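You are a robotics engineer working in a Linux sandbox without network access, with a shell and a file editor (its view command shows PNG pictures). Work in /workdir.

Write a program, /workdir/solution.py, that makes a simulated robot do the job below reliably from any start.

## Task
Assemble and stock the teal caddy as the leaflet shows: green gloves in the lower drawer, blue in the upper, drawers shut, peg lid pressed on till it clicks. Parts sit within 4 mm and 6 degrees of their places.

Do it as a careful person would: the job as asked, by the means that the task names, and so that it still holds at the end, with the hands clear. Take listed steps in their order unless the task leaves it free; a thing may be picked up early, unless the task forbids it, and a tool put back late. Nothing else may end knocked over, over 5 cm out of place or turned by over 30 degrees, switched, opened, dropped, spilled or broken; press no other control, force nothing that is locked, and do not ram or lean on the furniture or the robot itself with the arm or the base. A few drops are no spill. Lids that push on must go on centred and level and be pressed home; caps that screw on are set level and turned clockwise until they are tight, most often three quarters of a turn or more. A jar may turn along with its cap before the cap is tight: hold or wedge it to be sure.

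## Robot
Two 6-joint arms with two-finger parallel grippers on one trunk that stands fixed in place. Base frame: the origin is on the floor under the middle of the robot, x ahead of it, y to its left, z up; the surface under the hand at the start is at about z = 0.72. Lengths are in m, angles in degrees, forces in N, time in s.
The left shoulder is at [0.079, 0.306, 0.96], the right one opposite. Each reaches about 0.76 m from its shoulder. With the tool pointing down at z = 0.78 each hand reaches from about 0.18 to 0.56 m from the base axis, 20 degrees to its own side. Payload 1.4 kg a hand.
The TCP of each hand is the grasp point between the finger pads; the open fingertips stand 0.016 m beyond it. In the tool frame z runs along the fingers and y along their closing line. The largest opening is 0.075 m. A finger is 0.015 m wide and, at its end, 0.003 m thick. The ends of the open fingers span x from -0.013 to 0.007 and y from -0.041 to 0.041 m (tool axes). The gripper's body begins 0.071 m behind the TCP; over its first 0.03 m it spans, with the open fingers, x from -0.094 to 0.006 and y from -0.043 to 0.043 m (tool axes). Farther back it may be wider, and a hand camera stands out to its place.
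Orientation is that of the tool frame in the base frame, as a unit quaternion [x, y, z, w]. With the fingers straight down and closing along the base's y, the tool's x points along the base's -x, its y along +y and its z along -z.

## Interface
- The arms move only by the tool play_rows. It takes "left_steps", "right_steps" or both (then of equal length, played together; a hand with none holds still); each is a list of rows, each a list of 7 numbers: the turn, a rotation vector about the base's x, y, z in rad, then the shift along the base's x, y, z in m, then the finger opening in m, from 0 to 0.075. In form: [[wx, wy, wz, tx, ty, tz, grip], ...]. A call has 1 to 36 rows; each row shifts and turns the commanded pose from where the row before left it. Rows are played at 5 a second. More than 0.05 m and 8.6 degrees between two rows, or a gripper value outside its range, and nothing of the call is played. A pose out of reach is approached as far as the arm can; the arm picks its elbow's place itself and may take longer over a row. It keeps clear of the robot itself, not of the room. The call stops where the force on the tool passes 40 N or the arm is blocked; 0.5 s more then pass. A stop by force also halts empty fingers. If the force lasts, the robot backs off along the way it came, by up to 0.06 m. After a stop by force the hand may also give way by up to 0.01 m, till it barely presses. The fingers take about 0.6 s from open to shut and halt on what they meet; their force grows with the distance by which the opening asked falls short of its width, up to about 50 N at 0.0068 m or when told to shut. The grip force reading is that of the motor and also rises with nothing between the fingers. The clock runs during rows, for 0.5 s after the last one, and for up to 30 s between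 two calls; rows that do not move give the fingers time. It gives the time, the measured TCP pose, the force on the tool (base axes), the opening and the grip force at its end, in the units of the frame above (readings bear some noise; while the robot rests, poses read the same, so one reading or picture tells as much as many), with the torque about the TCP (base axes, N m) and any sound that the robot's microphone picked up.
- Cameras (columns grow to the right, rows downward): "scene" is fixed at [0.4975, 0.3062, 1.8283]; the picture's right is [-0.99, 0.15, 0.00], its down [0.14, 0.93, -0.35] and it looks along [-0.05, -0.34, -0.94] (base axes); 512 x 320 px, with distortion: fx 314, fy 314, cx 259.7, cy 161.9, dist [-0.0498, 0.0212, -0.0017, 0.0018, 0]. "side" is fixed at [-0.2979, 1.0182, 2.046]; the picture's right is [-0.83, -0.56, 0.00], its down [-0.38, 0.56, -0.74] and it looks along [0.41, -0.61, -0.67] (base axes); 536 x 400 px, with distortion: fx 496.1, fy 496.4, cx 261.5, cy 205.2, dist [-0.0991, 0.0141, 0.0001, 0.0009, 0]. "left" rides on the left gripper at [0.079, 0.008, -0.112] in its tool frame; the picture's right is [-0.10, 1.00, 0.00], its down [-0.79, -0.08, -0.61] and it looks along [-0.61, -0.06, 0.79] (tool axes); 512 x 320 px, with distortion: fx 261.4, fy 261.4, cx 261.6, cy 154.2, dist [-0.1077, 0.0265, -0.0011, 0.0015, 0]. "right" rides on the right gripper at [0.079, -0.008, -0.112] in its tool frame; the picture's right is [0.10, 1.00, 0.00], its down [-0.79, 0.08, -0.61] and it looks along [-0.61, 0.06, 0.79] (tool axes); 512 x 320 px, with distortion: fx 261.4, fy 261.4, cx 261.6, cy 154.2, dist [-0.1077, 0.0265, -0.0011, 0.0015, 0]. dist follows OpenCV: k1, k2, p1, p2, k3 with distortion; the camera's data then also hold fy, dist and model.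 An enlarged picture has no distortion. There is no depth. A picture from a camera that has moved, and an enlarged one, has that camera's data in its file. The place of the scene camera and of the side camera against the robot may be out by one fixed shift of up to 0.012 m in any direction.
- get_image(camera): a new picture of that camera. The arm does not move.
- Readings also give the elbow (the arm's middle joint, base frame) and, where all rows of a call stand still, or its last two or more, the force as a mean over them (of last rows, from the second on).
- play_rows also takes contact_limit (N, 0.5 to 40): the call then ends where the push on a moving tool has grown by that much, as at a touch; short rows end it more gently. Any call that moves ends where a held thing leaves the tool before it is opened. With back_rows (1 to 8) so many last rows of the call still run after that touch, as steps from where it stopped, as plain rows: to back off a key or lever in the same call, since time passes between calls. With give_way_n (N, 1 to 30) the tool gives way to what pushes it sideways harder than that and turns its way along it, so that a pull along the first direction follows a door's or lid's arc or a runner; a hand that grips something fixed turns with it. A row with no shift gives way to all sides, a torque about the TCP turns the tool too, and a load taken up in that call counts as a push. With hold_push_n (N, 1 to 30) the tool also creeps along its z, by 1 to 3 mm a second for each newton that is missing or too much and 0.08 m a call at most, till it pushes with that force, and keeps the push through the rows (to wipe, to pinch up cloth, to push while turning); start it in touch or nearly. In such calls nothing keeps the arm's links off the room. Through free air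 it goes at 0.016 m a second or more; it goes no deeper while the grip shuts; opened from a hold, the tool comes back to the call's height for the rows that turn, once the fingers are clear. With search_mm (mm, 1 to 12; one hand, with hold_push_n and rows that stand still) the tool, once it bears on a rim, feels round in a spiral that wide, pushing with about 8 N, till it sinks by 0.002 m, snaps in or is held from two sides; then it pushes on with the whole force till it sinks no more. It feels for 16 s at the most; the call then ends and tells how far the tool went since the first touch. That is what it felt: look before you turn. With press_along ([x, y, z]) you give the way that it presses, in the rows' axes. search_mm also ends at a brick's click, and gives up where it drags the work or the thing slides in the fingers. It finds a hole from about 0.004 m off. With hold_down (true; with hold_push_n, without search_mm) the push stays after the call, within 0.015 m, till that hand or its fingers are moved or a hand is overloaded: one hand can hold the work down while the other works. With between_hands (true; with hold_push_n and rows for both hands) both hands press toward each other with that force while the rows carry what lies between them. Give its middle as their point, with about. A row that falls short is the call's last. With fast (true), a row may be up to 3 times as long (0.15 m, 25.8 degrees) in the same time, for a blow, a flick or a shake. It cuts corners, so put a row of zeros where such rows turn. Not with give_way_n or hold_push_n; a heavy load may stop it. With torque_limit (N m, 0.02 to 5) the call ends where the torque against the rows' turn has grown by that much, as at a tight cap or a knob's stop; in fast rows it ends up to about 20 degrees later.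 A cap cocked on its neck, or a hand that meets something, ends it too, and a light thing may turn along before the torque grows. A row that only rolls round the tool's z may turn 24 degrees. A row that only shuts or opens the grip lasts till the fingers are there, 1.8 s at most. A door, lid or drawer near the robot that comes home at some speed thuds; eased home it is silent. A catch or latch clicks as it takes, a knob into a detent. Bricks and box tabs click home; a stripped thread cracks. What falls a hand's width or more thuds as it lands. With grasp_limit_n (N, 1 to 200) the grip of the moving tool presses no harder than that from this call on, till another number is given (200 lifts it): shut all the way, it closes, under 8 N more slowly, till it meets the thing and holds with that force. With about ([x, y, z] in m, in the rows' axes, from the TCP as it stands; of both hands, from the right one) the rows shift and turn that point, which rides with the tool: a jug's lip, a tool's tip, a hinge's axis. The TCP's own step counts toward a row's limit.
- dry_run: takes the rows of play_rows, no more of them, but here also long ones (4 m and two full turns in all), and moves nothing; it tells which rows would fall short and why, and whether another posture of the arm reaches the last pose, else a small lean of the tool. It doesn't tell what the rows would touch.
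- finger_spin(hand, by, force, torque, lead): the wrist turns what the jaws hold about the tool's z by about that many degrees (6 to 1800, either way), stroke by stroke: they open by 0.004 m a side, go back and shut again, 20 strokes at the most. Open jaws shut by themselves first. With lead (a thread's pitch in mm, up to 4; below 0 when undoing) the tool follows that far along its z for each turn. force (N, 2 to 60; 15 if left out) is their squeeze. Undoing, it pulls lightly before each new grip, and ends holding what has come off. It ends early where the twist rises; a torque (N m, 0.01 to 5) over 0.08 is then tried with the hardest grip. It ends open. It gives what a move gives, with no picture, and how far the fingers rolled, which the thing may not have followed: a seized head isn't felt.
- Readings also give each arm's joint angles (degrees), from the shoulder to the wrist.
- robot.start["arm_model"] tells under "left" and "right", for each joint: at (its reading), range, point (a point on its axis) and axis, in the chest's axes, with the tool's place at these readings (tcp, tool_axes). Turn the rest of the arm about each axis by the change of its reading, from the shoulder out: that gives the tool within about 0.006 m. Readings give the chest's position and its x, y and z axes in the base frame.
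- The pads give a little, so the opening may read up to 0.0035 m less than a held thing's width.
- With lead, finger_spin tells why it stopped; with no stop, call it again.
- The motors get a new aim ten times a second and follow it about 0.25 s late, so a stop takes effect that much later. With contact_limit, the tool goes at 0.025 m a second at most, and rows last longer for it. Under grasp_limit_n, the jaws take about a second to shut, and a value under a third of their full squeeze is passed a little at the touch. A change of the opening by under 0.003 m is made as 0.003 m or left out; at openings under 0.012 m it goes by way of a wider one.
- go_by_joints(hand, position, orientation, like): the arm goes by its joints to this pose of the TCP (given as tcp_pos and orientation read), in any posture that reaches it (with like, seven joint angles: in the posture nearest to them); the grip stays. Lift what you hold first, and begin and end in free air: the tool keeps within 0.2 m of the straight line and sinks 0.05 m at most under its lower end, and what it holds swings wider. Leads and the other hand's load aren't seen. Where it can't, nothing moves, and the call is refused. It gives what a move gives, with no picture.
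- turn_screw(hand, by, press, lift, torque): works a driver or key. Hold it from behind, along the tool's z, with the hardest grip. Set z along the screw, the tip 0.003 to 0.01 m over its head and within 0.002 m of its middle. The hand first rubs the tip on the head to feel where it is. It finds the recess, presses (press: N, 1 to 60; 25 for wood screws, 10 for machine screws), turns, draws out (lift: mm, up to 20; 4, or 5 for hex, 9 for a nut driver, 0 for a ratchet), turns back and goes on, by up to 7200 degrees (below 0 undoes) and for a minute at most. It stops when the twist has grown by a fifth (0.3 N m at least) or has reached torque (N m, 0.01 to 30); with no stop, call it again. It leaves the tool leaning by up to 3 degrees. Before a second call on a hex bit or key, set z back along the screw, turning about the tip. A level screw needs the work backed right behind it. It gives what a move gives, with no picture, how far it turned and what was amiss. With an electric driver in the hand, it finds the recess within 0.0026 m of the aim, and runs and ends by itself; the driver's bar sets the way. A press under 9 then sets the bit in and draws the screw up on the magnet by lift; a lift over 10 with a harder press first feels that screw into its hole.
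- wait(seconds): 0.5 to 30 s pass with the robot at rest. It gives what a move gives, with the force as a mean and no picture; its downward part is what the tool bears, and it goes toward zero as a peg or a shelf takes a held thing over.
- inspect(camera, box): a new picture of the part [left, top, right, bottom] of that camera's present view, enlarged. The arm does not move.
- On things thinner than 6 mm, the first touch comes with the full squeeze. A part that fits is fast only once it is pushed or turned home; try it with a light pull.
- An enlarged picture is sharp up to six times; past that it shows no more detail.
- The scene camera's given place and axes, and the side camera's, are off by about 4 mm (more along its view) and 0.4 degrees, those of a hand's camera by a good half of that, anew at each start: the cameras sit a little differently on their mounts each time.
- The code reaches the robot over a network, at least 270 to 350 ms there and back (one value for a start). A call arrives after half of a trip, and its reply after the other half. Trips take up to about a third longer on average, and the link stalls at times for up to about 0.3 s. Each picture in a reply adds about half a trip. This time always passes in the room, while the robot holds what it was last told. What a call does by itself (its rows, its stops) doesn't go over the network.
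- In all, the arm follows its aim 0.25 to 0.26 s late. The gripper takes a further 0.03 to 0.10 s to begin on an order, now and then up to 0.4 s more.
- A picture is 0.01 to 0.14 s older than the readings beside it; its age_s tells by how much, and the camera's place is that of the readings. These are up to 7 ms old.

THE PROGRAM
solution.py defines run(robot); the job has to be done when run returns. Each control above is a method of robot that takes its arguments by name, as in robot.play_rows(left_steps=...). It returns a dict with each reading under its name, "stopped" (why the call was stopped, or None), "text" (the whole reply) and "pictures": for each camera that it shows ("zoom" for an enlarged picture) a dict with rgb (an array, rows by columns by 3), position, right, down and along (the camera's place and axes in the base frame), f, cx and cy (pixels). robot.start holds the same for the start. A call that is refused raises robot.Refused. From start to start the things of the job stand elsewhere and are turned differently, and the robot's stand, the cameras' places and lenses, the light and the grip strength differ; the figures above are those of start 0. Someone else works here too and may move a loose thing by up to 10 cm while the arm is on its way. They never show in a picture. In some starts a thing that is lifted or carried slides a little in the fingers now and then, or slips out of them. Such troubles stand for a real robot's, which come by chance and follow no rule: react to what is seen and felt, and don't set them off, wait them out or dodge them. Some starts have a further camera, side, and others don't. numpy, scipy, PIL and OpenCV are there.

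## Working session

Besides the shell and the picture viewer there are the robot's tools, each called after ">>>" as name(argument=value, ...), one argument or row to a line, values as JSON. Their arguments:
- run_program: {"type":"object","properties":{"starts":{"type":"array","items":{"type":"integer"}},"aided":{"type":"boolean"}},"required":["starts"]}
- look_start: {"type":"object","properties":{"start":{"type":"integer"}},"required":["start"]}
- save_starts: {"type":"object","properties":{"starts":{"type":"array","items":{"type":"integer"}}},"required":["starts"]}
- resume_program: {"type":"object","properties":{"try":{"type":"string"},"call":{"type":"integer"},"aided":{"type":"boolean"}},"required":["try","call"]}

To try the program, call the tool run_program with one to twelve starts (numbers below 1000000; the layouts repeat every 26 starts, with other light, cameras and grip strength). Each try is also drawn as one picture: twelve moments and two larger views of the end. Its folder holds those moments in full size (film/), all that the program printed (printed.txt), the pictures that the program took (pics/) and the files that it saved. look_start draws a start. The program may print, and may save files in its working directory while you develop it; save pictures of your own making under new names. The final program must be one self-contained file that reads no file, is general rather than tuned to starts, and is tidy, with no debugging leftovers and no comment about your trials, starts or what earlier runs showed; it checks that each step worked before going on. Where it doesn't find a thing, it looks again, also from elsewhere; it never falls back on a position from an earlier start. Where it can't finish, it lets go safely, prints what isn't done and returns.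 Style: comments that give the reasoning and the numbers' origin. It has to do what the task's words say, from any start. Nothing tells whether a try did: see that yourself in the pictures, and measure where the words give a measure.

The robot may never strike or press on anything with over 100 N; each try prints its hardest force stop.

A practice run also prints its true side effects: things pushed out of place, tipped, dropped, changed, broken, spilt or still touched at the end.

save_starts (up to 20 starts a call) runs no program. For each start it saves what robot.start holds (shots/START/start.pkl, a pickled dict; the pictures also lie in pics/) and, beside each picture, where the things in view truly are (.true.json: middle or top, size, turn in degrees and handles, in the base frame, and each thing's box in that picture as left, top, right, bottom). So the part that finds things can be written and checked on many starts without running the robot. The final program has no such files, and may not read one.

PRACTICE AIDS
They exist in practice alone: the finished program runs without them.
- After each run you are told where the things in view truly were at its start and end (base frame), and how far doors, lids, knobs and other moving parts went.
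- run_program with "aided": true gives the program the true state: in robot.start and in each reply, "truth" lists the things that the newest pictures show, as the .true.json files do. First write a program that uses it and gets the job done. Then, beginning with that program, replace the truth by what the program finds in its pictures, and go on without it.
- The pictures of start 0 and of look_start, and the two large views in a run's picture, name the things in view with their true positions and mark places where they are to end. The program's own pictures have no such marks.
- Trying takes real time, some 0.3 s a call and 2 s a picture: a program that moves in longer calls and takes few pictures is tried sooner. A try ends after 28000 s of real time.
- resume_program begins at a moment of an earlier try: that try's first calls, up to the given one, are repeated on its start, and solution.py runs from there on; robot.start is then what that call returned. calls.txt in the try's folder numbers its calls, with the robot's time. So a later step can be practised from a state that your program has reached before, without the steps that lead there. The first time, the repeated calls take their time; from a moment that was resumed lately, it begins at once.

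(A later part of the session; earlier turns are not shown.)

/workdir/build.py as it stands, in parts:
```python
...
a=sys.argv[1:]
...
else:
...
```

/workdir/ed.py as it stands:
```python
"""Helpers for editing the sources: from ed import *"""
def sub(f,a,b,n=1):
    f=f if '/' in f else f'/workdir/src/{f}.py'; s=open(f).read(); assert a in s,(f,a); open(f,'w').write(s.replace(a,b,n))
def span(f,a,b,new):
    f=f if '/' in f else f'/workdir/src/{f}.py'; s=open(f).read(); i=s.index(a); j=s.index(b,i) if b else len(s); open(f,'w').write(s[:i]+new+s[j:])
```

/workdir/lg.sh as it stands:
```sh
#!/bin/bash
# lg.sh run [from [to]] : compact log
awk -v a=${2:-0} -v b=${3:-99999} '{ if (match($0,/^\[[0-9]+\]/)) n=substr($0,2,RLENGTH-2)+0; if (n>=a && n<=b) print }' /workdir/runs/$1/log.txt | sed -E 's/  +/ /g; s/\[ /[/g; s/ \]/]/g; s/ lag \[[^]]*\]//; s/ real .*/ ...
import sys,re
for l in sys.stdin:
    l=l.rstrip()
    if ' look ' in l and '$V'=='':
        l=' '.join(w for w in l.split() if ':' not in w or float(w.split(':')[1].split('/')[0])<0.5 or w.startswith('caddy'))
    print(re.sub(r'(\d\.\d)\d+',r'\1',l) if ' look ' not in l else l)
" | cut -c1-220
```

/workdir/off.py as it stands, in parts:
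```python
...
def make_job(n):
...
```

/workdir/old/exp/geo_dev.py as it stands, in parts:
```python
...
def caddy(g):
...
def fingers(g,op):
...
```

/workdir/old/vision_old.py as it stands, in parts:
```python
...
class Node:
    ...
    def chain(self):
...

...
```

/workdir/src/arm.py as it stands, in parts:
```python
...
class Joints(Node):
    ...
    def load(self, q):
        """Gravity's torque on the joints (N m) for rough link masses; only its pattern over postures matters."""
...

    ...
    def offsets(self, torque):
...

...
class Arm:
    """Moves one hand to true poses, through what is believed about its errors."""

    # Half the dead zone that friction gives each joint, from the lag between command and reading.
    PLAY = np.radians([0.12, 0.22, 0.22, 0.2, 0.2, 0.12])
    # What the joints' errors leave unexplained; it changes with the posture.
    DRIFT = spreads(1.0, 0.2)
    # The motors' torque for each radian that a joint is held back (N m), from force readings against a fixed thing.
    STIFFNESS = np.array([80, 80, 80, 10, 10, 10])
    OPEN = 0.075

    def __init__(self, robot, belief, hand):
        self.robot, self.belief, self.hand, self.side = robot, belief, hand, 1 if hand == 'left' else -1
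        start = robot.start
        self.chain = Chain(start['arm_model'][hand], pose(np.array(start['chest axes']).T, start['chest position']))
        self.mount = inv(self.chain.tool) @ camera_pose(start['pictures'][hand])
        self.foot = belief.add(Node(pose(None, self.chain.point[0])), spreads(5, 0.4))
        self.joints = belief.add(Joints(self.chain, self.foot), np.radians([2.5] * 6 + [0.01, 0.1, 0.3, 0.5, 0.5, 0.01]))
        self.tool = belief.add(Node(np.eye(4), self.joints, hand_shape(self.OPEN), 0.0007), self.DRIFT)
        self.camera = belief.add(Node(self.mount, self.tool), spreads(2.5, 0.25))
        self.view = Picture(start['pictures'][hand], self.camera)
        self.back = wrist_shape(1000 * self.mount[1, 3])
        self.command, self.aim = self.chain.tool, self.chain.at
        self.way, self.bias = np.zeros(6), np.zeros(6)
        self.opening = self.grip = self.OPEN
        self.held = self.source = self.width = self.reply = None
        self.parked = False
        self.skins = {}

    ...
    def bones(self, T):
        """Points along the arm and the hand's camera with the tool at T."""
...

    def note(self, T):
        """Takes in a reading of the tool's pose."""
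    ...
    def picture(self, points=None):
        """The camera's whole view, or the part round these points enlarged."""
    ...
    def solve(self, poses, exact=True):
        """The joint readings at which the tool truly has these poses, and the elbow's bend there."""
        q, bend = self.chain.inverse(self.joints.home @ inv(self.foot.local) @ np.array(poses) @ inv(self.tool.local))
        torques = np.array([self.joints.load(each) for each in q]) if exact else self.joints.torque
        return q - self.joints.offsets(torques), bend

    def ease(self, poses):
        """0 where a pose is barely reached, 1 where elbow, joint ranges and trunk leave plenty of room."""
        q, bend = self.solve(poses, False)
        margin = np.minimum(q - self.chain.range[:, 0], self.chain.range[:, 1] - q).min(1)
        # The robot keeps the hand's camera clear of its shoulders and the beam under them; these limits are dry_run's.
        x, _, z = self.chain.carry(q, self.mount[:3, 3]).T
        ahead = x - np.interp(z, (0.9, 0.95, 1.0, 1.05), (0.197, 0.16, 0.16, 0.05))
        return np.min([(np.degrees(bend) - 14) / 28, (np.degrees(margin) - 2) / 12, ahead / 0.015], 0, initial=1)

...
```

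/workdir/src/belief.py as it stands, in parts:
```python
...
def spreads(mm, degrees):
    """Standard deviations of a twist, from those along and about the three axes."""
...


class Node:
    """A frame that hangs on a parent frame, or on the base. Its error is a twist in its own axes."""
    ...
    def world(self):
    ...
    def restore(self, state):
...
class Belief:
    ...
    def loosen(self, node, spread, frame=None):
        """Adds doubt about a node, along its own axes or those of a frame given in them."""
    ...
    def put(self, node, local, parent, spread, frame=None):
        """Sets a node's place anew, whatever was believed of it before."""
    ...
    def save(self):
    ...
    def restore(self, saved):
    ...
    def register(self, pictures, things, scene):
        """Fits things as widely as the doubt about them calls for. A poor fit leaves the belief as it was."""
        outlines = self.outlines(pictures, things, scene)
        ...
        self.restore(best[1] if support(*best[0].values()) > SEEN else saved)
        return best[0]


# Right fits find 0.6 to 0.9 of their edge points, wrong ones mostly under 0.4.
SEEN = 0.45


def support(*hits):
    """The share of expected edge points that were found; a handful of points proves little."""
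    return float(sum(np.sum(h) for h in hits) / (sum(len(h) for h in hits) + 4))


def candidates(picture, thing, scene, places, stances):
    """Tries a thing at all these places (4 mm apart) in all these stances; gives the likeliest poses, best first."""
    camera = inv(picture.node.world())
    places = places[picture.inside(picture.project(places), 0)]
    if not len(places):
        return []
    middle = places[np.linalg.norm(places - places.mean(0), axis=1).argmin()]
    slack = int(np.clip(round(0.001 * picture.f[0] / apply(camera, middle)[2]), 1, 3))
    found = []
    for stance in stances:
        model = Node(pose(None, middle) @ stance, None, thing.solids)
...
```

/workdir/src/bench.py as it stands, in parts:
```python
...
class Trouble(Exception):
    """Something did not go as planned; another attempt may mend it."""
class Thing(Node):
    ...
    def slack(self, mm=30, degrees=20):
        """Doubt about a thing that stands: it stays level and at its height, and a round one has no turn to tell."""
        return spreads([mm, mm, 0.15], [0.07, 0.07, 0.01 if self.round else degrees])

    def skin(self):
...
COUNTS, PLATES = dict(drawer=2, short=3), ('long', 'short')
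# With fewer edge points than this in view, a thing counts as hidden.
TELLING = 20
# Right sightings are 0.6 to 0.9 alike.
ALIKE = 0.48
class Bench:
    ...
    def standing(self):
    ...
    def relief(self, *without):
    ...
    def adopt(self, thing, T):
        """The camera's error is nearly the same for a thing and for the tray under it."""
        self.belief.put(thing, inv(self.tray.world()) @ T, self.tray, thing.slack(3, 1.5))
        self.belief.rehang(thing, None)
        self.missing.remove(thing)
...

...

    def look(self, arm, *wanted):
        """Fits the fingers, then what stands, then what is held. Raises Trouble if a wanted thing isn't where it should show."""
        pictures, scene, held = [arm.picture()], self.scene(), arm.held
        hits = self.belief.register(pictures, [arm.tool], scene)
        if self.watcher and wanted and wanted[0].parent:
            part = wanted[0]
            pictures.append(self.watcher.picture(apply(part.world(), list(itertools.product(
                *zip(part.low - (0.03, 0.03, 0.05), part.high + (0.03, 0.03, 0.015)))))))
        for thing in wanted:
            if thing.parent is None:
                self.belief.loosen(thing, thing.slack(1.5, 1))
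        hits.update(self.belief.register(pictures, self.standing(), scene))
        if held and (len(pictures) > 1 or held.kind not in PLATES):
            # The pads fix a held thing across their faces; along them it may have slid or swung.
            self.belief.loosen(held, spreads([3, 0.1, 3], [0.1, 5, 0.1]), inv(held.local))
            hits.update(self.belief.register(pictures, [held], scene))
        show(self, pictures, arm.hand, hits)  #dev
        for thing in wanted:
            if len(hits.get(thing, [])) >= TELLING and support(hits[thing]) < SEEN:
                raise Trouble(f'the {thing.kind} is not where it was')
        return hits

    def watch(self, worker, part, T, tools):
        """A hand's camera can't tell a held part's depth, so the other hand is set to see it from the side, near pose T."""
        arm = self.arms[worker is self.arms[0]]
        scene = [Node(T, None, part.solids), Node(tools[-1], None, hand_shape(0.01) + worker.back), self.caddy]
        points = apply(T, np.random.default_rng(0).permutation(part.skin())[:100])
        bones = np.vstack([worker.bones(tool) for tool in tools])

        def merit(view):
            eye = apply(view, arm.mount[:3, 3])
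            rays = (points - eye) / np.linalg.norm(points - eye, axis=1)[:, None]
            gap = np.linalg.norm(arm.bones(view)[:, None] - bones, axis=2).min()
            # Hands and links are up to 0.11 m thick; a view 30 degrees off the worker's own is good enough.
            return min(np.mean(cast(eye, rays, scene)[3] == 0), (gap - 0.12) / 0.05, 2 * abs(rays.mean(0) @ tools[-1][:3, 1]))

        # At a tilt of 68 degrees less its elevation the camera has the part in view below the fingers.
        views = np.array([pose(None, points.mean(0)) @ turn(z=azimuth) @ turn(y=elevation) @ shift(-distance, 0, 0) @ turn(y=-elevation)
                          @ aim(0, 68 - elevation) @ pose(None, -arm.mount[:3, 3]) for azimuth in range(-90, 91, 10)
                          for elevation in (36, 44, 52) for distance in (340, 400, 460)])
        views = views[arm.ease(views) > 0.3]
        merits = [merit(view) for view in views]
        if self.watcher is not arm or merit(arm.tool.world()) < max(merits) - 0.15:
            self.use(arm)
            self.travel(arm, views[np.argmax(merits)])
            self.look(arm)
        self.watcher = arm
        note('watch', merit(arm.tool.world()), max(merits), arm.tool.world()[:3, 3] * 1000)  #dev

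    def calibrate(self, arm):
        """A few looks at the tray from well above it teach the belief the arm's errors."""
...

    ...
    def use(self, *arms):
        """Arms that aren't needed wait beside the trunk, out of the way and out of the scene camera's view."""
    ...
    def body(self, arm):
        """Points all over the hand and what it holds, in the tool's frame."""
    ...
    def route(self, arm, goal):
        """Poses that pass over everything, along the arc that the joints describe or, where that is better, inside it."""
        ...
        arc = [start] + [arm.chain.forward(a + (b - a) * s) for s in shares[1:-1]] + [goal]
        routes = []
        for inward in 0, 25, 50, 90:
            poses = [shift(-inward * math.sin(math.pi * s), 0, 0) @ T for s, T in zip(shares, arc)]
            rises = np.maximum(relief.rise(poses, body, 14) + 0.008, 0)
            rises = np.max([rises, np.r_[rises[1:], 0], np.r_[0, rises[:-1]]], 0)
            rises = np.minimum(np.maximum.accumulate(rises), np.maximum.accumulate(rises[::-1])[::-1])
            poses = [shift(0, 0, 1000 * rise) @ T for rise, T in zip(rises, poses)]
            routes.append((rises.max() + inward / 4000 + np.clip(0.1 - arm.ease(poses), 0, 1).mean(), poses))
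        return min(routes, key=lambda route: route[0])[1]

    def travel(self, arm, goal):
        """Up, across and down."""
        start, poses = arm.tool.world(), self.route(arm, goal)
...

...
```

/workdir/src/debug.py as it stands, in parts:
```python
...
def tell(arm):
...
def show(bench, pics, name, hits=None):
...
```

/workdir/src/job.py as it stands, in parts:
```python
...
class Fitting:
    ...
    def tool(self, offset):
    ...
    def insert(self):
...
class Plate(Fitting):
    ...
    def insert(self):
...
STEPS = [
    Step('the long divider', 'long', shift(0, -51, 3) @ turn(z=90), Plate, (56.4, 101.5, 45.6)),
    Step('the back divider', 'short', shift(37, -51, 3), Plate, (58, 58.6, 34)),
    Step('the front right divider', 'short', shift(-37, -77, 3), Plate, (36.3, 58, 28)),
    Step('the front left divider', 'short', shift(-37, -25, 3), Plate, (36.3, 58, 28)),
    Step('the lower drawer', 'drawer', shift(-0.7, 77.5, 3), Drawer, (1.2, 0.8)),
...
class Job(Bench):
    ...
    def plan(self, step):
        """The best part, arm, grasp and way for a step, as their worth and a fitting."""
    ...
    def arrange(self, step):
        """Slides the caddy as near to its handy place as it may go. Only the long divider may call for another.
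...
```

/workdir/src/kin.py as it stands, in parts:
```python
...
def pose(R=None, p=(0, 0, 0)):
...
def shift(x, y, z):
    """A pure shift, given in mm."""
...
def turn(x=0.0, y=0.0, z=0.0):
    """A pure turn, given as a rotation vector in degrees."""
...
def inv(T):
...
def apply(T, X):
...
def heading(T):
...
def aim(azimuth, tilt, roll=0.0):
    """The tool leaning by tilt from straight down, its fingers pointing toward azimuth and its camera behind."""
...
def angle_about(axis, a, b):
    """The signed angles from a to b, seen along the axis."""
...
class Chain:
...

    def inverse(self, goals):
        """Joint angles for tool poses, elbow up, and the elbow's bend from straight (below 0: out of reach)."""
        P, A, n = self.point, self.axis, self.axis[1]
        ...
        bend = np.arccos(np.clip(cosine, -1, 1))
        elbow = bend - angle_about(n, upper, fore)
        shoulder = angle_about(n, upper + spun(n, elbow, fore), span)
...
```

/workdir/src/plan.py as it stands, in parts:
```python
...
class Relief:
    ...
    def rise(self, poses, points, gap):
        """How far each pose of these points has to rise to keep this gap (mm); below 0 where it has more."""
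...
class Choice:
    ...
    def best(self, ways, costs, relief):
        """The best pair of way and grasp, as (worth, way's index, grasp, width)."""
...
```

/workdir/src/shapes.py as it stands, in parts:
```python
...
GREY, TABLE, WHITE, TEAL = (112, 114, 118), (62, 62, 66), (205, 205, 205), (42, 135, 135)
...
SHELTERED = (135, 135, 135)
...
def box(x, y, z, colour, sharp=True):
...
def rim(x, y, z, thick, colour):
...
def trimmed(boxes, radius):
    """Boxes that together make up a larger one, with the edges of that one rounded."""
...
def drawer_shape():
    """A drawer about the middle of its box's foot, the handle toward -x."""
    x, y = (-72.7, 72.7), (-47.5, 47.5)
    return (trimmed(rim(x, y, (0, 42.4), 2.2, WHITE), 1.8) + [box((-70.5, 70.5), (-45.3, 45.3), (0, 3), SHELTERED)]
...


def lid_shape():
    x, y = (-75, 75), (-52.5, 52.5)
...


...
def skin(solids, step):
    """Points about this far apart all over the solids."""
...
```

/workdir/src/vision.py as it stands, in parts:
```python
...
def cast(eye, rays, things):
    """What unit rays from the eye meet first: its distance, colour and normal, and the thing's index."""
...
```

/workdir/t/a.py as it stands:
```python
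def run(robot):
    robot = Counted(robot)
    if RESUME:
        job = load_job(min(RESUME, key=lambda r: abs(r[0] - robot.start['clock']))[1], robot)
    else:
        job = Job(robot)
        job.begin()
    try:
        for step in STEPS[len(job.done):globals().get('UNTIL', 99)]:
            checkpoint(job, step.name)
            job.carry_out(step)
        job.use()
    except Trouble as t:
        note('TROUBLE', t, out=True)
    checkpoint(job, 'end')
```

```bash
cd /workdir; python3 - <<'E'
from ed import *
span('shapes','    x, y = (-72.7, 72.7), (-47.5, 47.5)','def lid_shape','''    return (trimmed(rim((-72.8, 72.8), (-47.3, 47.3), (0, 44), 2.5, WHITE), 1.8) + [box((-70.3, 70.3), (-44.8, 44.8), (0, 3), SHELTERED)]
            + trimmed([box((-92.8, -71), (-5, 5), (12, 33.5), WHITE)], 1.5))


''')
sub('kin','''    def inverse(self, goals):
        """Joint angles for tool poses, elbow up, and the elbow's bend from straight (below 0: out of reach)."""''','''    def inverse(self, goals, least=0.0):
        """Joint angles for tool poses, and the elbow's bend that these need (below 0: out of reach).

        The elbow is up and stays bent by the least angle given, even if the tool then falls short.
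        """''')
sub('kin','elbow = bend - angle_about(n, upper, fore)','elbow = np.maximum(bend, least) - angle_about(n, upper, fore)')
sub('arm','''        """The joint readings at which the tool truly has these poses, and the elbow's bend there."""
        q, bend = self.chain.inverse(self.joints.home @ inv(self.foot.local) @ np.array(poses) @ inv(self.tool.local))
        torques = np.array([self.joints.load(each) for each in q]) if exact else self.joints.torque
        return q - self.joints.offsets(torques), bend
''','''        """The joint readings at which the tool truly has these poses, and how much farther the elbow could stretch there."""
        least = self.STRAIGHTEST + max(self.joints.offsets(self.joints.torque)[2], 0)
        q, bend = self.chain.inverse(self.joints.home @ inv(self.foot.local) @ np.array(poses) @ inv(self.tool.local), least)
        torques = np.array([self.joints.load(each) for each in q]) if exact else self.joints.torque
        return q - self.joints.offsets(torques), bend - least
''')
sub('arm','''        q, bend = self.solve(poses, False)''','''        q, spare = self.solve(poses, False)''')
sub('arm','(np.degrees(bend) - 14) / 28','np.degrees(spare) / 28')
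sub('arm','''    OPEN = 0.075
''','''    # The force is reckoned from the motors' torque, which tells nothing along an arm that is nearly straight.
    STRAIGHTEST = math.radians(14)
    # Each joint's zero may be some degrees off, and its sag some tenths of a degree for each N m.
    DOUBT = np.radians([2.5] * 6 + [0.01, 0.1, 0.3, 0.5, 0.5, 0.01])
    OPEN = 0.075
''')
sub('arm','np.radians([2.5] * 6 + [0.01, 0.1, 0.3, 0.5, 0.5, 0.01]))\n        self.tool','self.DOUBT)\n        self.tool')

sub('belief','''        return best[0]


# Right fits find 0.6 to 0.9 of their edge points, wrong ones mostly under 0.4.
SEEN = 0.45
''','''        return best[0]

    def reconsider(self, hits, doubts, pictures, things, scene):
        """Where things that show fit poorly, tries again with these further doubts, and keeps a clear gain."""
        before = np.concatenate([[]] + [hits.get(t, []) for t in things])
        if len(before) >= TELLING and support(before) < SURE:
            saved = self.save()
            for doubt in doubts:
                self.loosen(*doubt)
            again = self.register(pictures, things, scene)
            note('  reconsider', getattr(things[0], 'kind', '') if len(things) == 1 else 'arms', support(before), support(*again.values()))  #dev
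            if support(*again.values()) > max(support(before) + 0.12, SURE):
                hits.update(again)
            else:
                self.restore(saved)


# Right fits find 0.6 to 0.9 of their edge points, wrong ones mostly under 0.4.
SEEN, SURE = 0.45, 0.58
# With fewer edge points than this in view, a thing counts as hidden.
TELLING = 20
''')
sub('bench','''# With fewer edge points than this in view, a thing counts as hidden.
TELLING = 20
''','')
span('bench','    def look(self, arm, *wanted):','    def watch(self','''    def look(self, arm, *wanted):
        """Fits the fingers, then what stands, then what is held. Raises Trouble if a wanted thing isn't where it should show."""
        belief, arms, pictures, scene, held = self.belief, [arm], [arm.picture()], self.scene(), arm.held
        hits = belief.register(pictures, [arm.tool], scene)
        if self.watcher and wanted and wanted[0].parent:
            part = wanted[0]
            arms.append(self.watcher)
            pictures.append(self.watcher.picture(apply(part.world(), list(itertools.product(
                *zip(part.low - (0.03, 0.03, 0.05), part.high + (0.03, 0.03, 0.015)))))))
        loose = [t for t in wanted if t.parent is None]
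        for thing in loose:
            belief.loosen(thing, thing.slack(1.5, 1))
        hits.update(belief.register(pictures, self.standing(), scene))
        for thing in loose:
            belief.reconsider(hits, [(thing, thing.slack(10, 4))], pictures, [thing], scene)
        belief.reconsider(hits, [(a.joints, a.DOUBT / 2) for a in arms], pictures, self.standing(), scene)
        if held and (len(pictures) > 1 or held.kind not in PLATES):
            # The pads fix a held thing across their faces; along them it may have slid or swung.
            belief.loosen(held, spreads([3, 0.1, 3], [0.1, 5, 0.1]), inv(held.local))
            hits.update(belief.register(pictures, [held], scene))
            belief.reconsider(hits, [(held, spreads([8, 0.5, 8], [1, 10, 1]), inv(held.local))], pictures, [held], scene)
        show(self, pictures, arm.hand, hits)  #dev
        for thing in wanted:
            if len(hits.get(thing, [])) >= TELLING and support(hits[thing]) < SEEN:
                raise Trouble(f'the {thing.kind} is not where it was')
        return hits

''')
span('bench','        routes = []\n        for inward in','    def travel(self','''        routes = []
        for gap, inward in itertools.product((14, 7), (0, 25, 50, 90)):
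            poses = [shift(-inward * math.sin(math.pi * s), 0, 0) @ T for s, T in zip(shares, arc)]
            rises = np.maximum(relief.rise(poses, body, gap) + 0.008, 0)
            rises = np.max([rises, np.r_[rises[1:], 0], np.r_[0, rises[:-1]]], 0)
            rises = np.minimum(np.maximum.accumulate(rises), np.maximum.accumulate(rises[::-1])[::-1])
            poses = [shift(0, 0, 1000 * rise) @ T for rise, T in zip(rises, poses)]
            # The smaller gap is only for where the arm can't rise high enough for the larger one.
            routes.append((rises.max() + inward / 4000 + 0.15 * (gap < 14) + 2 * max(0.05 - arm.ease(poses).min(), 0), poses))
        return min(routes, key=lambda route: route[0])[1]

''')
E
cat /tmp/p1.py; cat > /tmp/w1.py <<'E'
import sys; sys.path.insert(0,'/workdir')
from off import *
for n in map(int,sys.argv[1:]):
    job=make_job(n); job.origin=job.caddy.world()[:3,3]
    def slide(place): job.caddy.local=place; print(' slide',(place[:2,3]-job.origin[:2])*1000,heading(place))
    job.slide=slide; job.look=lambda *a:None; job.use=lambda *a:None
    def travel(arm,T): job.view_=T
    job.travel=travel
    for step in STEPS[:9]:
        if not job.done or step.kind in('short','drawer'): job.arrange(step)
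        v,f=job.plan(step); part=f.part
        if f.WATCHED:
            poses = [job.caddy.world() @ f.seat @ T for T in (f.last, shift(0, 0, 70) @ f.offsets[0], *f.offsets[:2])]
            job.watcher=None; t=time.time()
            try: job.watch(f.arm, part, poses[-1], [T @ f.grasp for T in [shift(0, 0, 60) @ part.world()] + poses]); print(n,step.name,round(v,2),'view',job.view_[:3,3]*1000,round(time.time()-t,1))
            except ValueError: print(n,step.name,'NO VIEW')
        job.belief.put(part,f.seat,job.caddy,spreads(1,1)); job.done.append(part)
E
python3 build.py t/a.py; python3 /tmp/w1.py 2 13 | grep -v '^watch'
```

```text
import sys; sys.path.insert(0,'/workdir')
from off import *
for n in sys.argv[1:]:
    job=make_job(int(n)); job.origin=job.caddy.world()[:3,3]; print('=== stand',n,STANDS[int(n)])
    def slide(place): print('  slide',(place[:2,3]-job.origin[:2])*1000,round(heading(place)),end=';'); job.caddy.local=place
    job.slide=slide
    for st in STEPS[:int(os.environ.get("N",99))]:
        t=time.time()
        if st in STEPS[:2]: job.arrange(st); print('(%.1fs)'%(time.time()-t))
        v,f=job.plan(st)
        if f is None: print('NONE',st.name); part=[p for p in job.loose() if p.kind==st.kind][0]; seat=st.seat
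        else:
            g=f.grasp; part,seat=f.part,f.seat
            print(f"{st.kind} {f.arm.hand[0]} {v:.2f} az{math.degrees(math.atan2(g[1,2],g[0,2])):.0f} t{math.degrees(math.acos(-g[2,2])):.0f} x{g[0,3]*1000:.0f} h{f.last[2,3]*1000:.0f} y{heading(inv(st.seat)@seat):.0f}",end=' | ')
        part.local,part.parent=seat,job.caddy
    print()
 slide [-16. -20.] -18.0
2 the long divider NO VIEW
 slide [-36. -16.] 0.0
2 the back divider NO VIEW
 slide [-36.  12.] 0.0
2 the front right divider 1.38 view [463.18 -23.17 995.42] 0.0
2 the front left divider 1.23 view [399.59 -28.12 995.42] 0.1
2 the lower drawer 1.22 view [ 436.05 -276.68  924.77] 0.3
2 the upper drawer 1.22 view [ 436.05 -276.68  974.47] 0.3
2 the peg lid 0.42 view [ 500.77   67.7  1023.53] 0.1
 slide [-36.  12.] 0.0
13 the long divider 0.58 view [ 401.66 -107.7   985.46] 0.0
13 the back divider 1.35 view [ 488.07    3.36 1001.87] 0.0
13 the front right divider 1.4 view [452.37  -3.45 995.87] 0.1
13 the front left divider 1.29 view [350.24 -27.31 995.87] 0.1
13 the lower drawer 0.73 view [ 418.56 -232.77  889.32] 0.3
13 the upper drawer 0.73 view [ 418.56 -232.77  939.02] 0.3
13 the peg lid 1.31 view [ 509.65  104.69 1023.98] 0.1
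```

```bash
cd /workdir; python3 - <<'E'
from ed import *
span('bench','        def merit(view):','        if self.watcher is not arm','''        def merit(view):
            eye = apply(view, arm.mount[:3, 3])
            distances = np.linalg.norm(points - eye, axis=1)
            rays = (points - eye) / distances[:, None]
            gap = np.linalg.norm(arm.bones(view)[:, None] - bones, axis=2).min()
            # Hands and links are up to 0.11 m thick; a view 30 degrees off the worker's own is good enough.
            marks = np.mean(cast(eye, rays, scene)[3] == 0), (gap - 0.12) / 0.05, 2 * abs(rays.mean(0) @ tools[-1][:3, 1])
            return min(marks) - 0.5 * (distances.mean() - 0.34)

        # At a tilt of 68 degrees less its elevation the camera has the part in view below the fingers.
        views = np.array([pose(None, points.mean(0)) @ turn(z=azimuth) @ turn(y=elevation) @ shift(-distance, 0, 0) @ turn(y=-elevation)
                          @ aim(0, 68 - elevation) @ pose(None, -arm.mount[:3, 3]) for azimuth in range(-90, 91, 10)
                          for elevation in (24, 30, 36, 44, 52) for distance in (340, 400, 460, 530)])
        views = views[(arm.ease(views) > 0.3) & (self.relief().rise(views, self.body(arm), 14) < -0.02)]
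        merits = [merit(view) for view in views]
        if max(merits, default=0) < 0.15:
            raise Trouble(f'the {arm.hand} hand finds no place to watch from')
''')
E
python3 build.py t/a.py; python3 /tmp/w1.py 2 13 6 7 12| sed -E 's/^watch ([-0-9.]+) ([-0-9.]+).*/merit \2/' | tr '\n' ' ' | sed 's/merit/\n/g'
```

```text
 slide [-16. -20.] -18.0 
 0.94 2 the long divider 0.35 view [ 475.49 -147.91  915.61] 0.2  slide [-36. -16.] 0.0 
 0.74 2 the back divider 1.29 view [457.11 -68.3  974.54] 0.2  slide [-36.  12.] 0.0 
 0.74 2 the front right divider 1.38 view [478.41 -49.55 938.54] 0.2 
 0.64 2 the front left divider 1.23 view [341.44 -43.95 939.56] 0.3 
 1.00 2 the lower drawer 1.22 view [ 439.72 -255.87  855.58] 0.5 
 1.00 2 the upper drawer 1.22 view [ 439.72 -255.87  905.28] 0.5 
 0.95 2 the peg lid 0.42 view [565.86  84.59 954.13] 0.4  slide [-36.  12.] 0.0 
 0.80 13 the long divider 0.58 view [ 430.95 -124.62  933.85] 0.3 
 0.73 13 the back divider 1.35 view [365.86 -68.99 946.  ] 0.2 
 0.73 13 the front right divider 1.4 view [429.27 -48.97 938.99] 0.3 
 0.70 13 the front left divider 1.29 view [291.86 -42.99 940.  ] 0.4 
 1.00 13 the lower drawer 0.73 view [ 418.56 -260.13  855.34] 0.5 
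 1.00 13 the upper drawer 0.73 view [ 418.56 -260.13  905.04] 0.5 
 0.94 13 the peg lid 1.31 view [489.46  70.98 954.57] 0.5  slide [-16. -20.] -18.0 
 0.93 6 the long divider 0.67 view [ 488.9  -105.29  933.45] 0.3  slide [-36. -16.] 0.0 
 0.71 6 the back divider 1.22 view [ 501.88   -0.32 1001.41] 0.2  slide [-36.  12.] 0.0 
 0.74 6 the front right divider 1.36 view [497.06 -32.7  890.52] 0.3 
 0.68 6 the front left divider 1.21 view [340.32   6.21 939.33] 0.5 
 1.00 6 the lower drawer 1.23 view [ 440.83 -206.54  855.07] 0.5 
 1.00 6 the upper drawer 1.26 view [ 440.83 -206.54  904.77] 0.5 
 0.95 6 the peg lid 1.11 view [565.11 135.43 953.9 ] 0.4  slide [-16. -24.] -18.0 
 0.95 7 the long divider 0.7 view [466.82 -31.62 916.02] 0.3  slide [-36. -12.] 0.0 
 0.74 7 the back divider 0.38 view [533.75  65.9  966.44] 0.3 
 0.76 7 the front right divider 1.35 view [517.66  76.64 960.44] 0.3 
 0.68 7 the front left divider 1.2 view [341.08  81.92 939.8 ] 0.4 
 1.00 7 the lower drawer 1.23 view [ 440.36 -129.81  855.83] 0.5 
 1.00 7 the upper drawer 1.26 view [ 440.36 -129.81  905.53] 0.5 
 0.95 7 the peg lid 0.77 view [513.88 177.62 954.37] 0.4 
 0.91 12 the long divider 0.72 view [417.68 -44.01 950.02] 0.4 
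 0.74 12 the back divider 1.34 view [497.68  98.99 966.26] 0.3 
 0.79 12 the front right divider 1.39 view [521.25  54.68 925.  ] 0.4 
 0.63 12 the front left divider 1.23 view [ 360.89   89.04 1027.6 ] 0.4 
 1.00 12 the lower drawer 0.3 view [ 374.79 -118.14  855.47] 0.5 
 1.00 12 the upper drawer 0.31 view [ 374.79 -118.14  905.17] 0.4 
 0.96 12 the peg lid 1.3 view [531.44 232.   954.23] 0.5 
```

```bash
cd /workdir; for s in 104 100; do ./lg.sh 028_start$s 24 192 | grep -E ' at \[|plan|rub|done' | sed -E 's/ in hand.*//; s/ at / /' | tr '\n' ' ' | sed -E 's/\[[0-9]+\] plan/\nplan/g' | cut -c1-900; echo; done
```

```text
plan the long divider right 1.1 turn 0.0 last 0.0 [-55. 0. 55.] azimuth 0 tilt 35 [56] [-9.8 -0.8 74.1 -0.1 0.5 0.1] [59] [-4.4 -0.3 58.7 0.1 1.4 0.2] [63] [0.0 -0.2 34.9 -0.0 0.8 -0.2] [66] [0.6 -0.2 0.8 0.2 0.2 -0.0] [70] done the long divider [0.9 -0.5 0.5 -0.0 0.0 0.0] 0.8/167 off [13 4 -1] tilt 0 
plan the back divider right 1.2 turn 0.0 last 0.0 [5. 0. 42.] azimuth 0 tilt 40 [100] [-7.2 1.2 78.2 -0.1 -0.2 0.4] [103] [-6.2 0.5 56.6 0.0 6.1 -0.2] [107] [0.6 -1.7 30.2 0.1 0.6 0.1] [107] rub 1.5 [110] [-0.5 -0.1 26.1 -0.0 0.6 0.2] [113] [-0.1 0.0 0.2 0.1 0.0 0.1] [117] done the back divider [-0.4 0.1 0.2 -0.0 -0.1 0.5] 0.8/58 off [13 4 0] tilt 0 
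plan the front right divider right 1.3 turn 0.0 last 0.0 [-5. 0. 42.] azimuth 0 tilt 20 [144] [-8.8 -0.3 55.6 0.2 0.4 -0.1] [147] [-5.8 1.1 40.3 0.0 1.5 0.4] [150] [-3.8 -1.6 37.9 -0.1 1.1 -0.0] [153] [-4.8 -0.9 38.7 0.0 1.6 -0.0] [157] [0.8 -0.7 21.4 -0.1 0.5 -0.0] [160] [1. 0.2 0.6 -0.0 0.0 0.0] [164] done the front right divider [0.7 0.1 0.3 -0.0 0.0 0.3] 0.8/101 off [13 4 0] tilt 0 
plan the front left divider right 1.2 turn 0.0 last 0.0 [-15. 0. 42.] azimuth 0 tilt 50 [176] [-8.3 0.2 54.8 -0.4 0.6 0.2] [179] [-4.6 1.8 39.6 0.2 1.3 -0.1] [182] [-6.0 -0.8 38.0 -0.0 1.6 0.] [186] [0.8 -0.2 20.4 -0.1 0.8 0.0] [189] [0.6 -0.3 1.2 -0.1 0.1 0.1] 


plan the long divider right 0.7 turn 0.0 last 0.0 [-45. 0. 55.] azimuth 0 tilt 50 [58] [-9.7 0.3 74.2 -0.3 0.4 -0.2] [61] [-6.1 -0.0 57.3 0.1 1.3 -0.1] [65] [0.2 -0.2 35.3 0.2 0.6 -0.1] [68] [1.1 -0.4 0.5 0.2 -0.1 0.0] [72] done the long divider [0.9 -0.6 0.5 -0.3 -0.0 0.1] 0.9/172 off [-5 4 0] tilt 0 
plan the back divider right 0.8 turn 0.0 last 0.0 [-5. 0. 42.] azimuth 0 tilt 45 [105] [-10.6 0.9 76.8 -0.1 0.2 0.1] [108] [-6.4 0.3 58.3 0.1 6.1 -0.0] [112] [-0.6 -0.8 20.6 -0.3 1.8 0.0] [115] [0.1 -0.1 0.7 -0.5 0.7 -0.0] [119] done the back divider [0.3 0.2 0.6 -0.0 0.0 0.3] 0.8/50 off [-6 5 0] tilt 0 
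plan the front right divider right 1.3 turn 0.0 last 0.0 [-5. 0. 42.] azimuth 0 tilt 30 [128] [-9.9 -1.0 54.6 -0.0 0.6 -0.0] [131] [-7.0 -0.0 38.2 -0.1 1.4 -0.0] [135] [1.0 -0.1 21.0 -0.0 0.6 -0.1] [138] [1.3 -0.3 0.6 -0.2 0.1 -0.2] [142] done the front right divider [0.9 -0.2 0.5 -0.1 0.3 -0.0] 0.8/94 off [-5 4 -1] tilt 0 
plan the front left divider left 1.2 turn 0.0 last 0.0 [-15. 0. 42.] azimuth 0 tilt 50 [158] [-11.3 -0.3 57.7 -0.2 0.8 -0.0] [161] [-6.1 -2.6 39.9 -0.0 1.0 -0.4] [164] [-5.7 -0.1 38.1 0.1 1.5 -0.0] [168] [0.7 0.7 20.2 0.1 0.9 0.1] [171] [0.9 -0.0 1.2 -0.1 -0.2 0.1] [175] done the front left divider [0.5 0.0 0.6 0.0 -0.0 0.0] 0.8/67 off [-7 4 0] tilt 0 
plan the lower drawer left 1.2 turn 0.0 last 0.0 [-96. 0. 26.] azimuth 0 tilt 40 [184] [-163.0 0.9 21.4 0.4 3.9 -0.5] [187] [-157.6 0.6 -0.7 0.1 2.9 -0.0] [190] [-150.1 -0.4 1.6 0.0 2.1 0.0] 
```

```bash
cd /workdir; python3 - <<'E'
from ed import *
# ---- bench: looking
sub('bench','''        """Doubt about a thing that stands: it stays level and at its height, and a round one has no turn to tell."""
        return spreads([mm, mm, 0.15], [0.07, 0.07, 0.01 if self.round else degrees])
''','''        """Doubt about a thing: one on the tray stays level and at its height, and a round one has no turn to tell."""
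        rise, tilt = (0.15, 0.07) if self.parent is None else (mm, degrees)
        return spreads([mm, mm, rise], [tilt, tilt, 0.01 if self.round else degrees])
''')
sub('bench','''        self.belief.put(thing, inv(self.tray.world()) @ T, self.tray, thing.slack(3, 1.5))
''','''        thing.parent = None
        self.belief.put(thing, inv(self.tray.world()) @ T, self.tray, thing.slack(3, 1.5))
''')
span('bench','    def look(self, arm, *wanted):','    def calibrate(self','''    def glance(self, arm, *wanted):
        """Fits the fingers, then what stands, then what is held. The wanted things may have moved a little."""
        belief, arms, pictures, scene, held = self.belief, [arm], [arm.picture()], self.scene(), arm.held
        hits = belief.register(pictures, [arm.tool], scene)
        if self.watcher not in (None, arm) and wanted and wanted[0].parent:
            part = wanted[0]
            arms.append(self.watcher)
            pictures.append(self.watcher.picture(apply(part.world(), list(itertools.product(
                *zip(part.low - (0.03, 0.03, 0.05), part.high + (0.03, 0.03, 0.015)))))))
        free = [t for t in wanted if t is not held]
        for thing in free:
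            belief.loosen(thing, thing.slack(1.5, 1))
        hits.update(belief.register(pictures, self.standing(), scene))
        for thing in free:
            belief.reconsider(hits, [(thing, thing.slack(8, 5))], pictures, [thing], scene)
        belief.reconsider(hits, [(a.joints, a.DOUBT / 2) for a in arms], pictures, self.standing(), scene)
        if held and (len(pictures) > 1 or held.kind not in PLATES):
            # The pads fix a held thing across their faces; along them it may have slid or swung.
            belief.loosen(held, spreads([3, 0.1, 3], [0.1, 5, 0.1]), inv(held.local))
            hits.update(belief.register(pictures, [held], scene))
            belief.reconsider(hits, [(held, spreads([8, 0.5, 8], [1, 10, 1]), inv(held.local))], pictures, [held], scene)
        show(self, pictures, arm.hand, hits)  #dev
        return hits

    def look(self, arm, *wanted):
        """A glance that raises Trouble if a wanted thing isn't where it should show."""
        hits = self.glance(arm, *wanted)
        for thing in wanted:
            if len(hits.get(thing, [])) >= TELLING and support(hits[thing]) < SEEN:
                raise Trouble(f'the {thing.kind} is not where it was')

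    def views(self, arm, part, T, mark=lambda view, way: 1):
        """Poses of the hand from which its camera shows the part at pose T, best first, and the function that rates them."""
        scene = [Node(T, None, part.solids)] + [t for t in self.standing() if t is not part]
        points = apply(T, np.random.default_rng(0).permutation(part.skin())[:100])

        def merit(view):
            eye = apply(view, arm.mount[:3, 3])
            distances = np.linalg.norm(points - eye, axis=1)
            rays = (points - eye) / distances[:, None]
            return min(np.mean(cast(eye, rays, scene)[3] == 0), mark(view, rays.mean(0))) - 0.5 * (distances.mean() - 0.34)

        # At a tilt of 68 degrees less its elevation the camera has the part in view below the fingers.
        views = np.array([pose(None, points.mean(0)) @ turn(z=azimuth) @ turn(y=elevation) @ shift(-distance, 0, 0) @ turn(y=-elevation)
                          @ aim(0, 68 - elevation) @ pose(None, -arm.mount[:3, 3]) for azimuth in range(-90, 91, 10)
                          for elevation in (24, 30, 36, 44, 52, 62) for distance in (340, 400, 460, 530)])
        views = views[arm.ease(views) > 0.3]
        return sorted(views[self.relief().rise(views, self.body(arm), 14) < -0.02], key=merit, reverse=True), merit

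    def watch(self, worker, part, T, tools):
        """A hand's camera can't tell a held part's depth, so the other hand is set to see it from the side, near pose T."""
        arm = self.arms[worker is self.arms[0]]
        bones = np.vstack([worker.bones(tool) for tool in tools])
        hand = apply(tools[-1], worker.skin(0.01)[::10])

        def mark(view, way):
            gap = np.linalg.norm(arm.bones(view)[:, None] - bones, axis=2).min()
            before = hand[(hand - T[:3, 3]) @ way < -0.04]
            beside = np.linalg.norm(np.cross(before - apply(T, (part.low + part.high) / 2), way), axis=1).min(initial=1)
            # Hands and links are up to 0.11 m thick; a view 30 degrees off the worker's own is good enough.
            return min((gap - 0.12) / 0.05, beside / 0.03, 2 * abs(way @ tools[-1][:3, 1]))

        views, merit = self.views(arm, part, T, mark)
        if not views or merit(views[0]) < 0.15:
            raise Trouble(f'the {arm.hand} hand finds no place to watch from')
        if self.watcher is not arm or merit(arm.tool.world()) < merit(views[0]) - 0.15:
            self.use(arm)
            self.travel(arm, views[0])
            self.look(arm)
        self.watcher = arm
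        note('watch', merit(arm.tool.world()), merit(views[0]), arm.tool.world()[:3, 3] * 1000)  #dev

''')
E
python3 build.py t/a.py; python3 /tmp/w1.py 2 6 12| sed -E 's/^watch ([-0-9.]+) ([-0-9.]+).*/merit \2/' | tr '\n' ' ' | sed 's/merit/\n/g'
```

```text
 slide [-16. -20.] -18.0 
 0.98 2 the long divider 0.35 view [ 475.49 -147.91  915.61] 0.4  slide [-36. -16.] 0.0 
 0.70 2 the back divider 1.29 view [360.06 -65.97 974.04] 0.3  slide [-36.  12.] 0.0 
 0.93 2 the front right divider 1.38 view [497.95 -83.39 890.76] 0.4 
 0.57 2 the front left divider 1.23 view [410.87 -37.58 915.16] 0.5 
 1.00 2 the lower drawer 1.22 view [ 410.6  -246.63  855.58] 1.2 
 1.00 2 the upper drawer 1.22 view [ 410.6  -246.63  905.28] 1.1 
 0.99 2 the peg lid 0.42 view [538.62  70.36 954.13] 0.7  slide [-16. -20.] -18.0 
 0.98 6 the long divider 0.67 view [ 488.9  -105.29  933.45] 0.5  slide [-36. -16.] 0.0 
 0.56 6 the back divider 1.22 view [441.8   -6.   945.33] 0.3  slide [-36.  12.] 0.0 
 0.90 6 the front right divider 1.36 view [497.06 -32.7  890.52] 0.3 
 0.52 6 the front left divider 1.21 view [409.79  12.76 914.93] 0.4 
 1.00 6 the lower drawer 1.23 view [ 411.57 -197.48  855.07] 0.8 
 1.00 6 the upper drawer 1.26 view [ 411.57 -197.48  904.77] 0.9 
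 0.99 6 the peg lid 1.11 view [537.73 121.06 953.9 ] 0.6 
 0.95 12 the long divider 0.72 view [417.68 -44.01 950.02] 0.5 
 0.61 12 the back divider 1.34 view [421.    74.7  921.26] 0.4 
 0.93 12 the front right divider 1.39 view [434.17  54.83 890.85] 0.8 
 0.57 12 the front left divider 1.23 view [347.   100.7  915.26] 0.7 
 1.00 12 the lower drawer 0.3 view [ 345.64 -108.73  855.47] 0.9 
 1.00 12 the upper drawer 0.31 view [ 345.64 -108.73  905.17] 0.8 
 0.99 12 the peg lid 1.3 view [413.13 141.3  954.23] 0.9 
```

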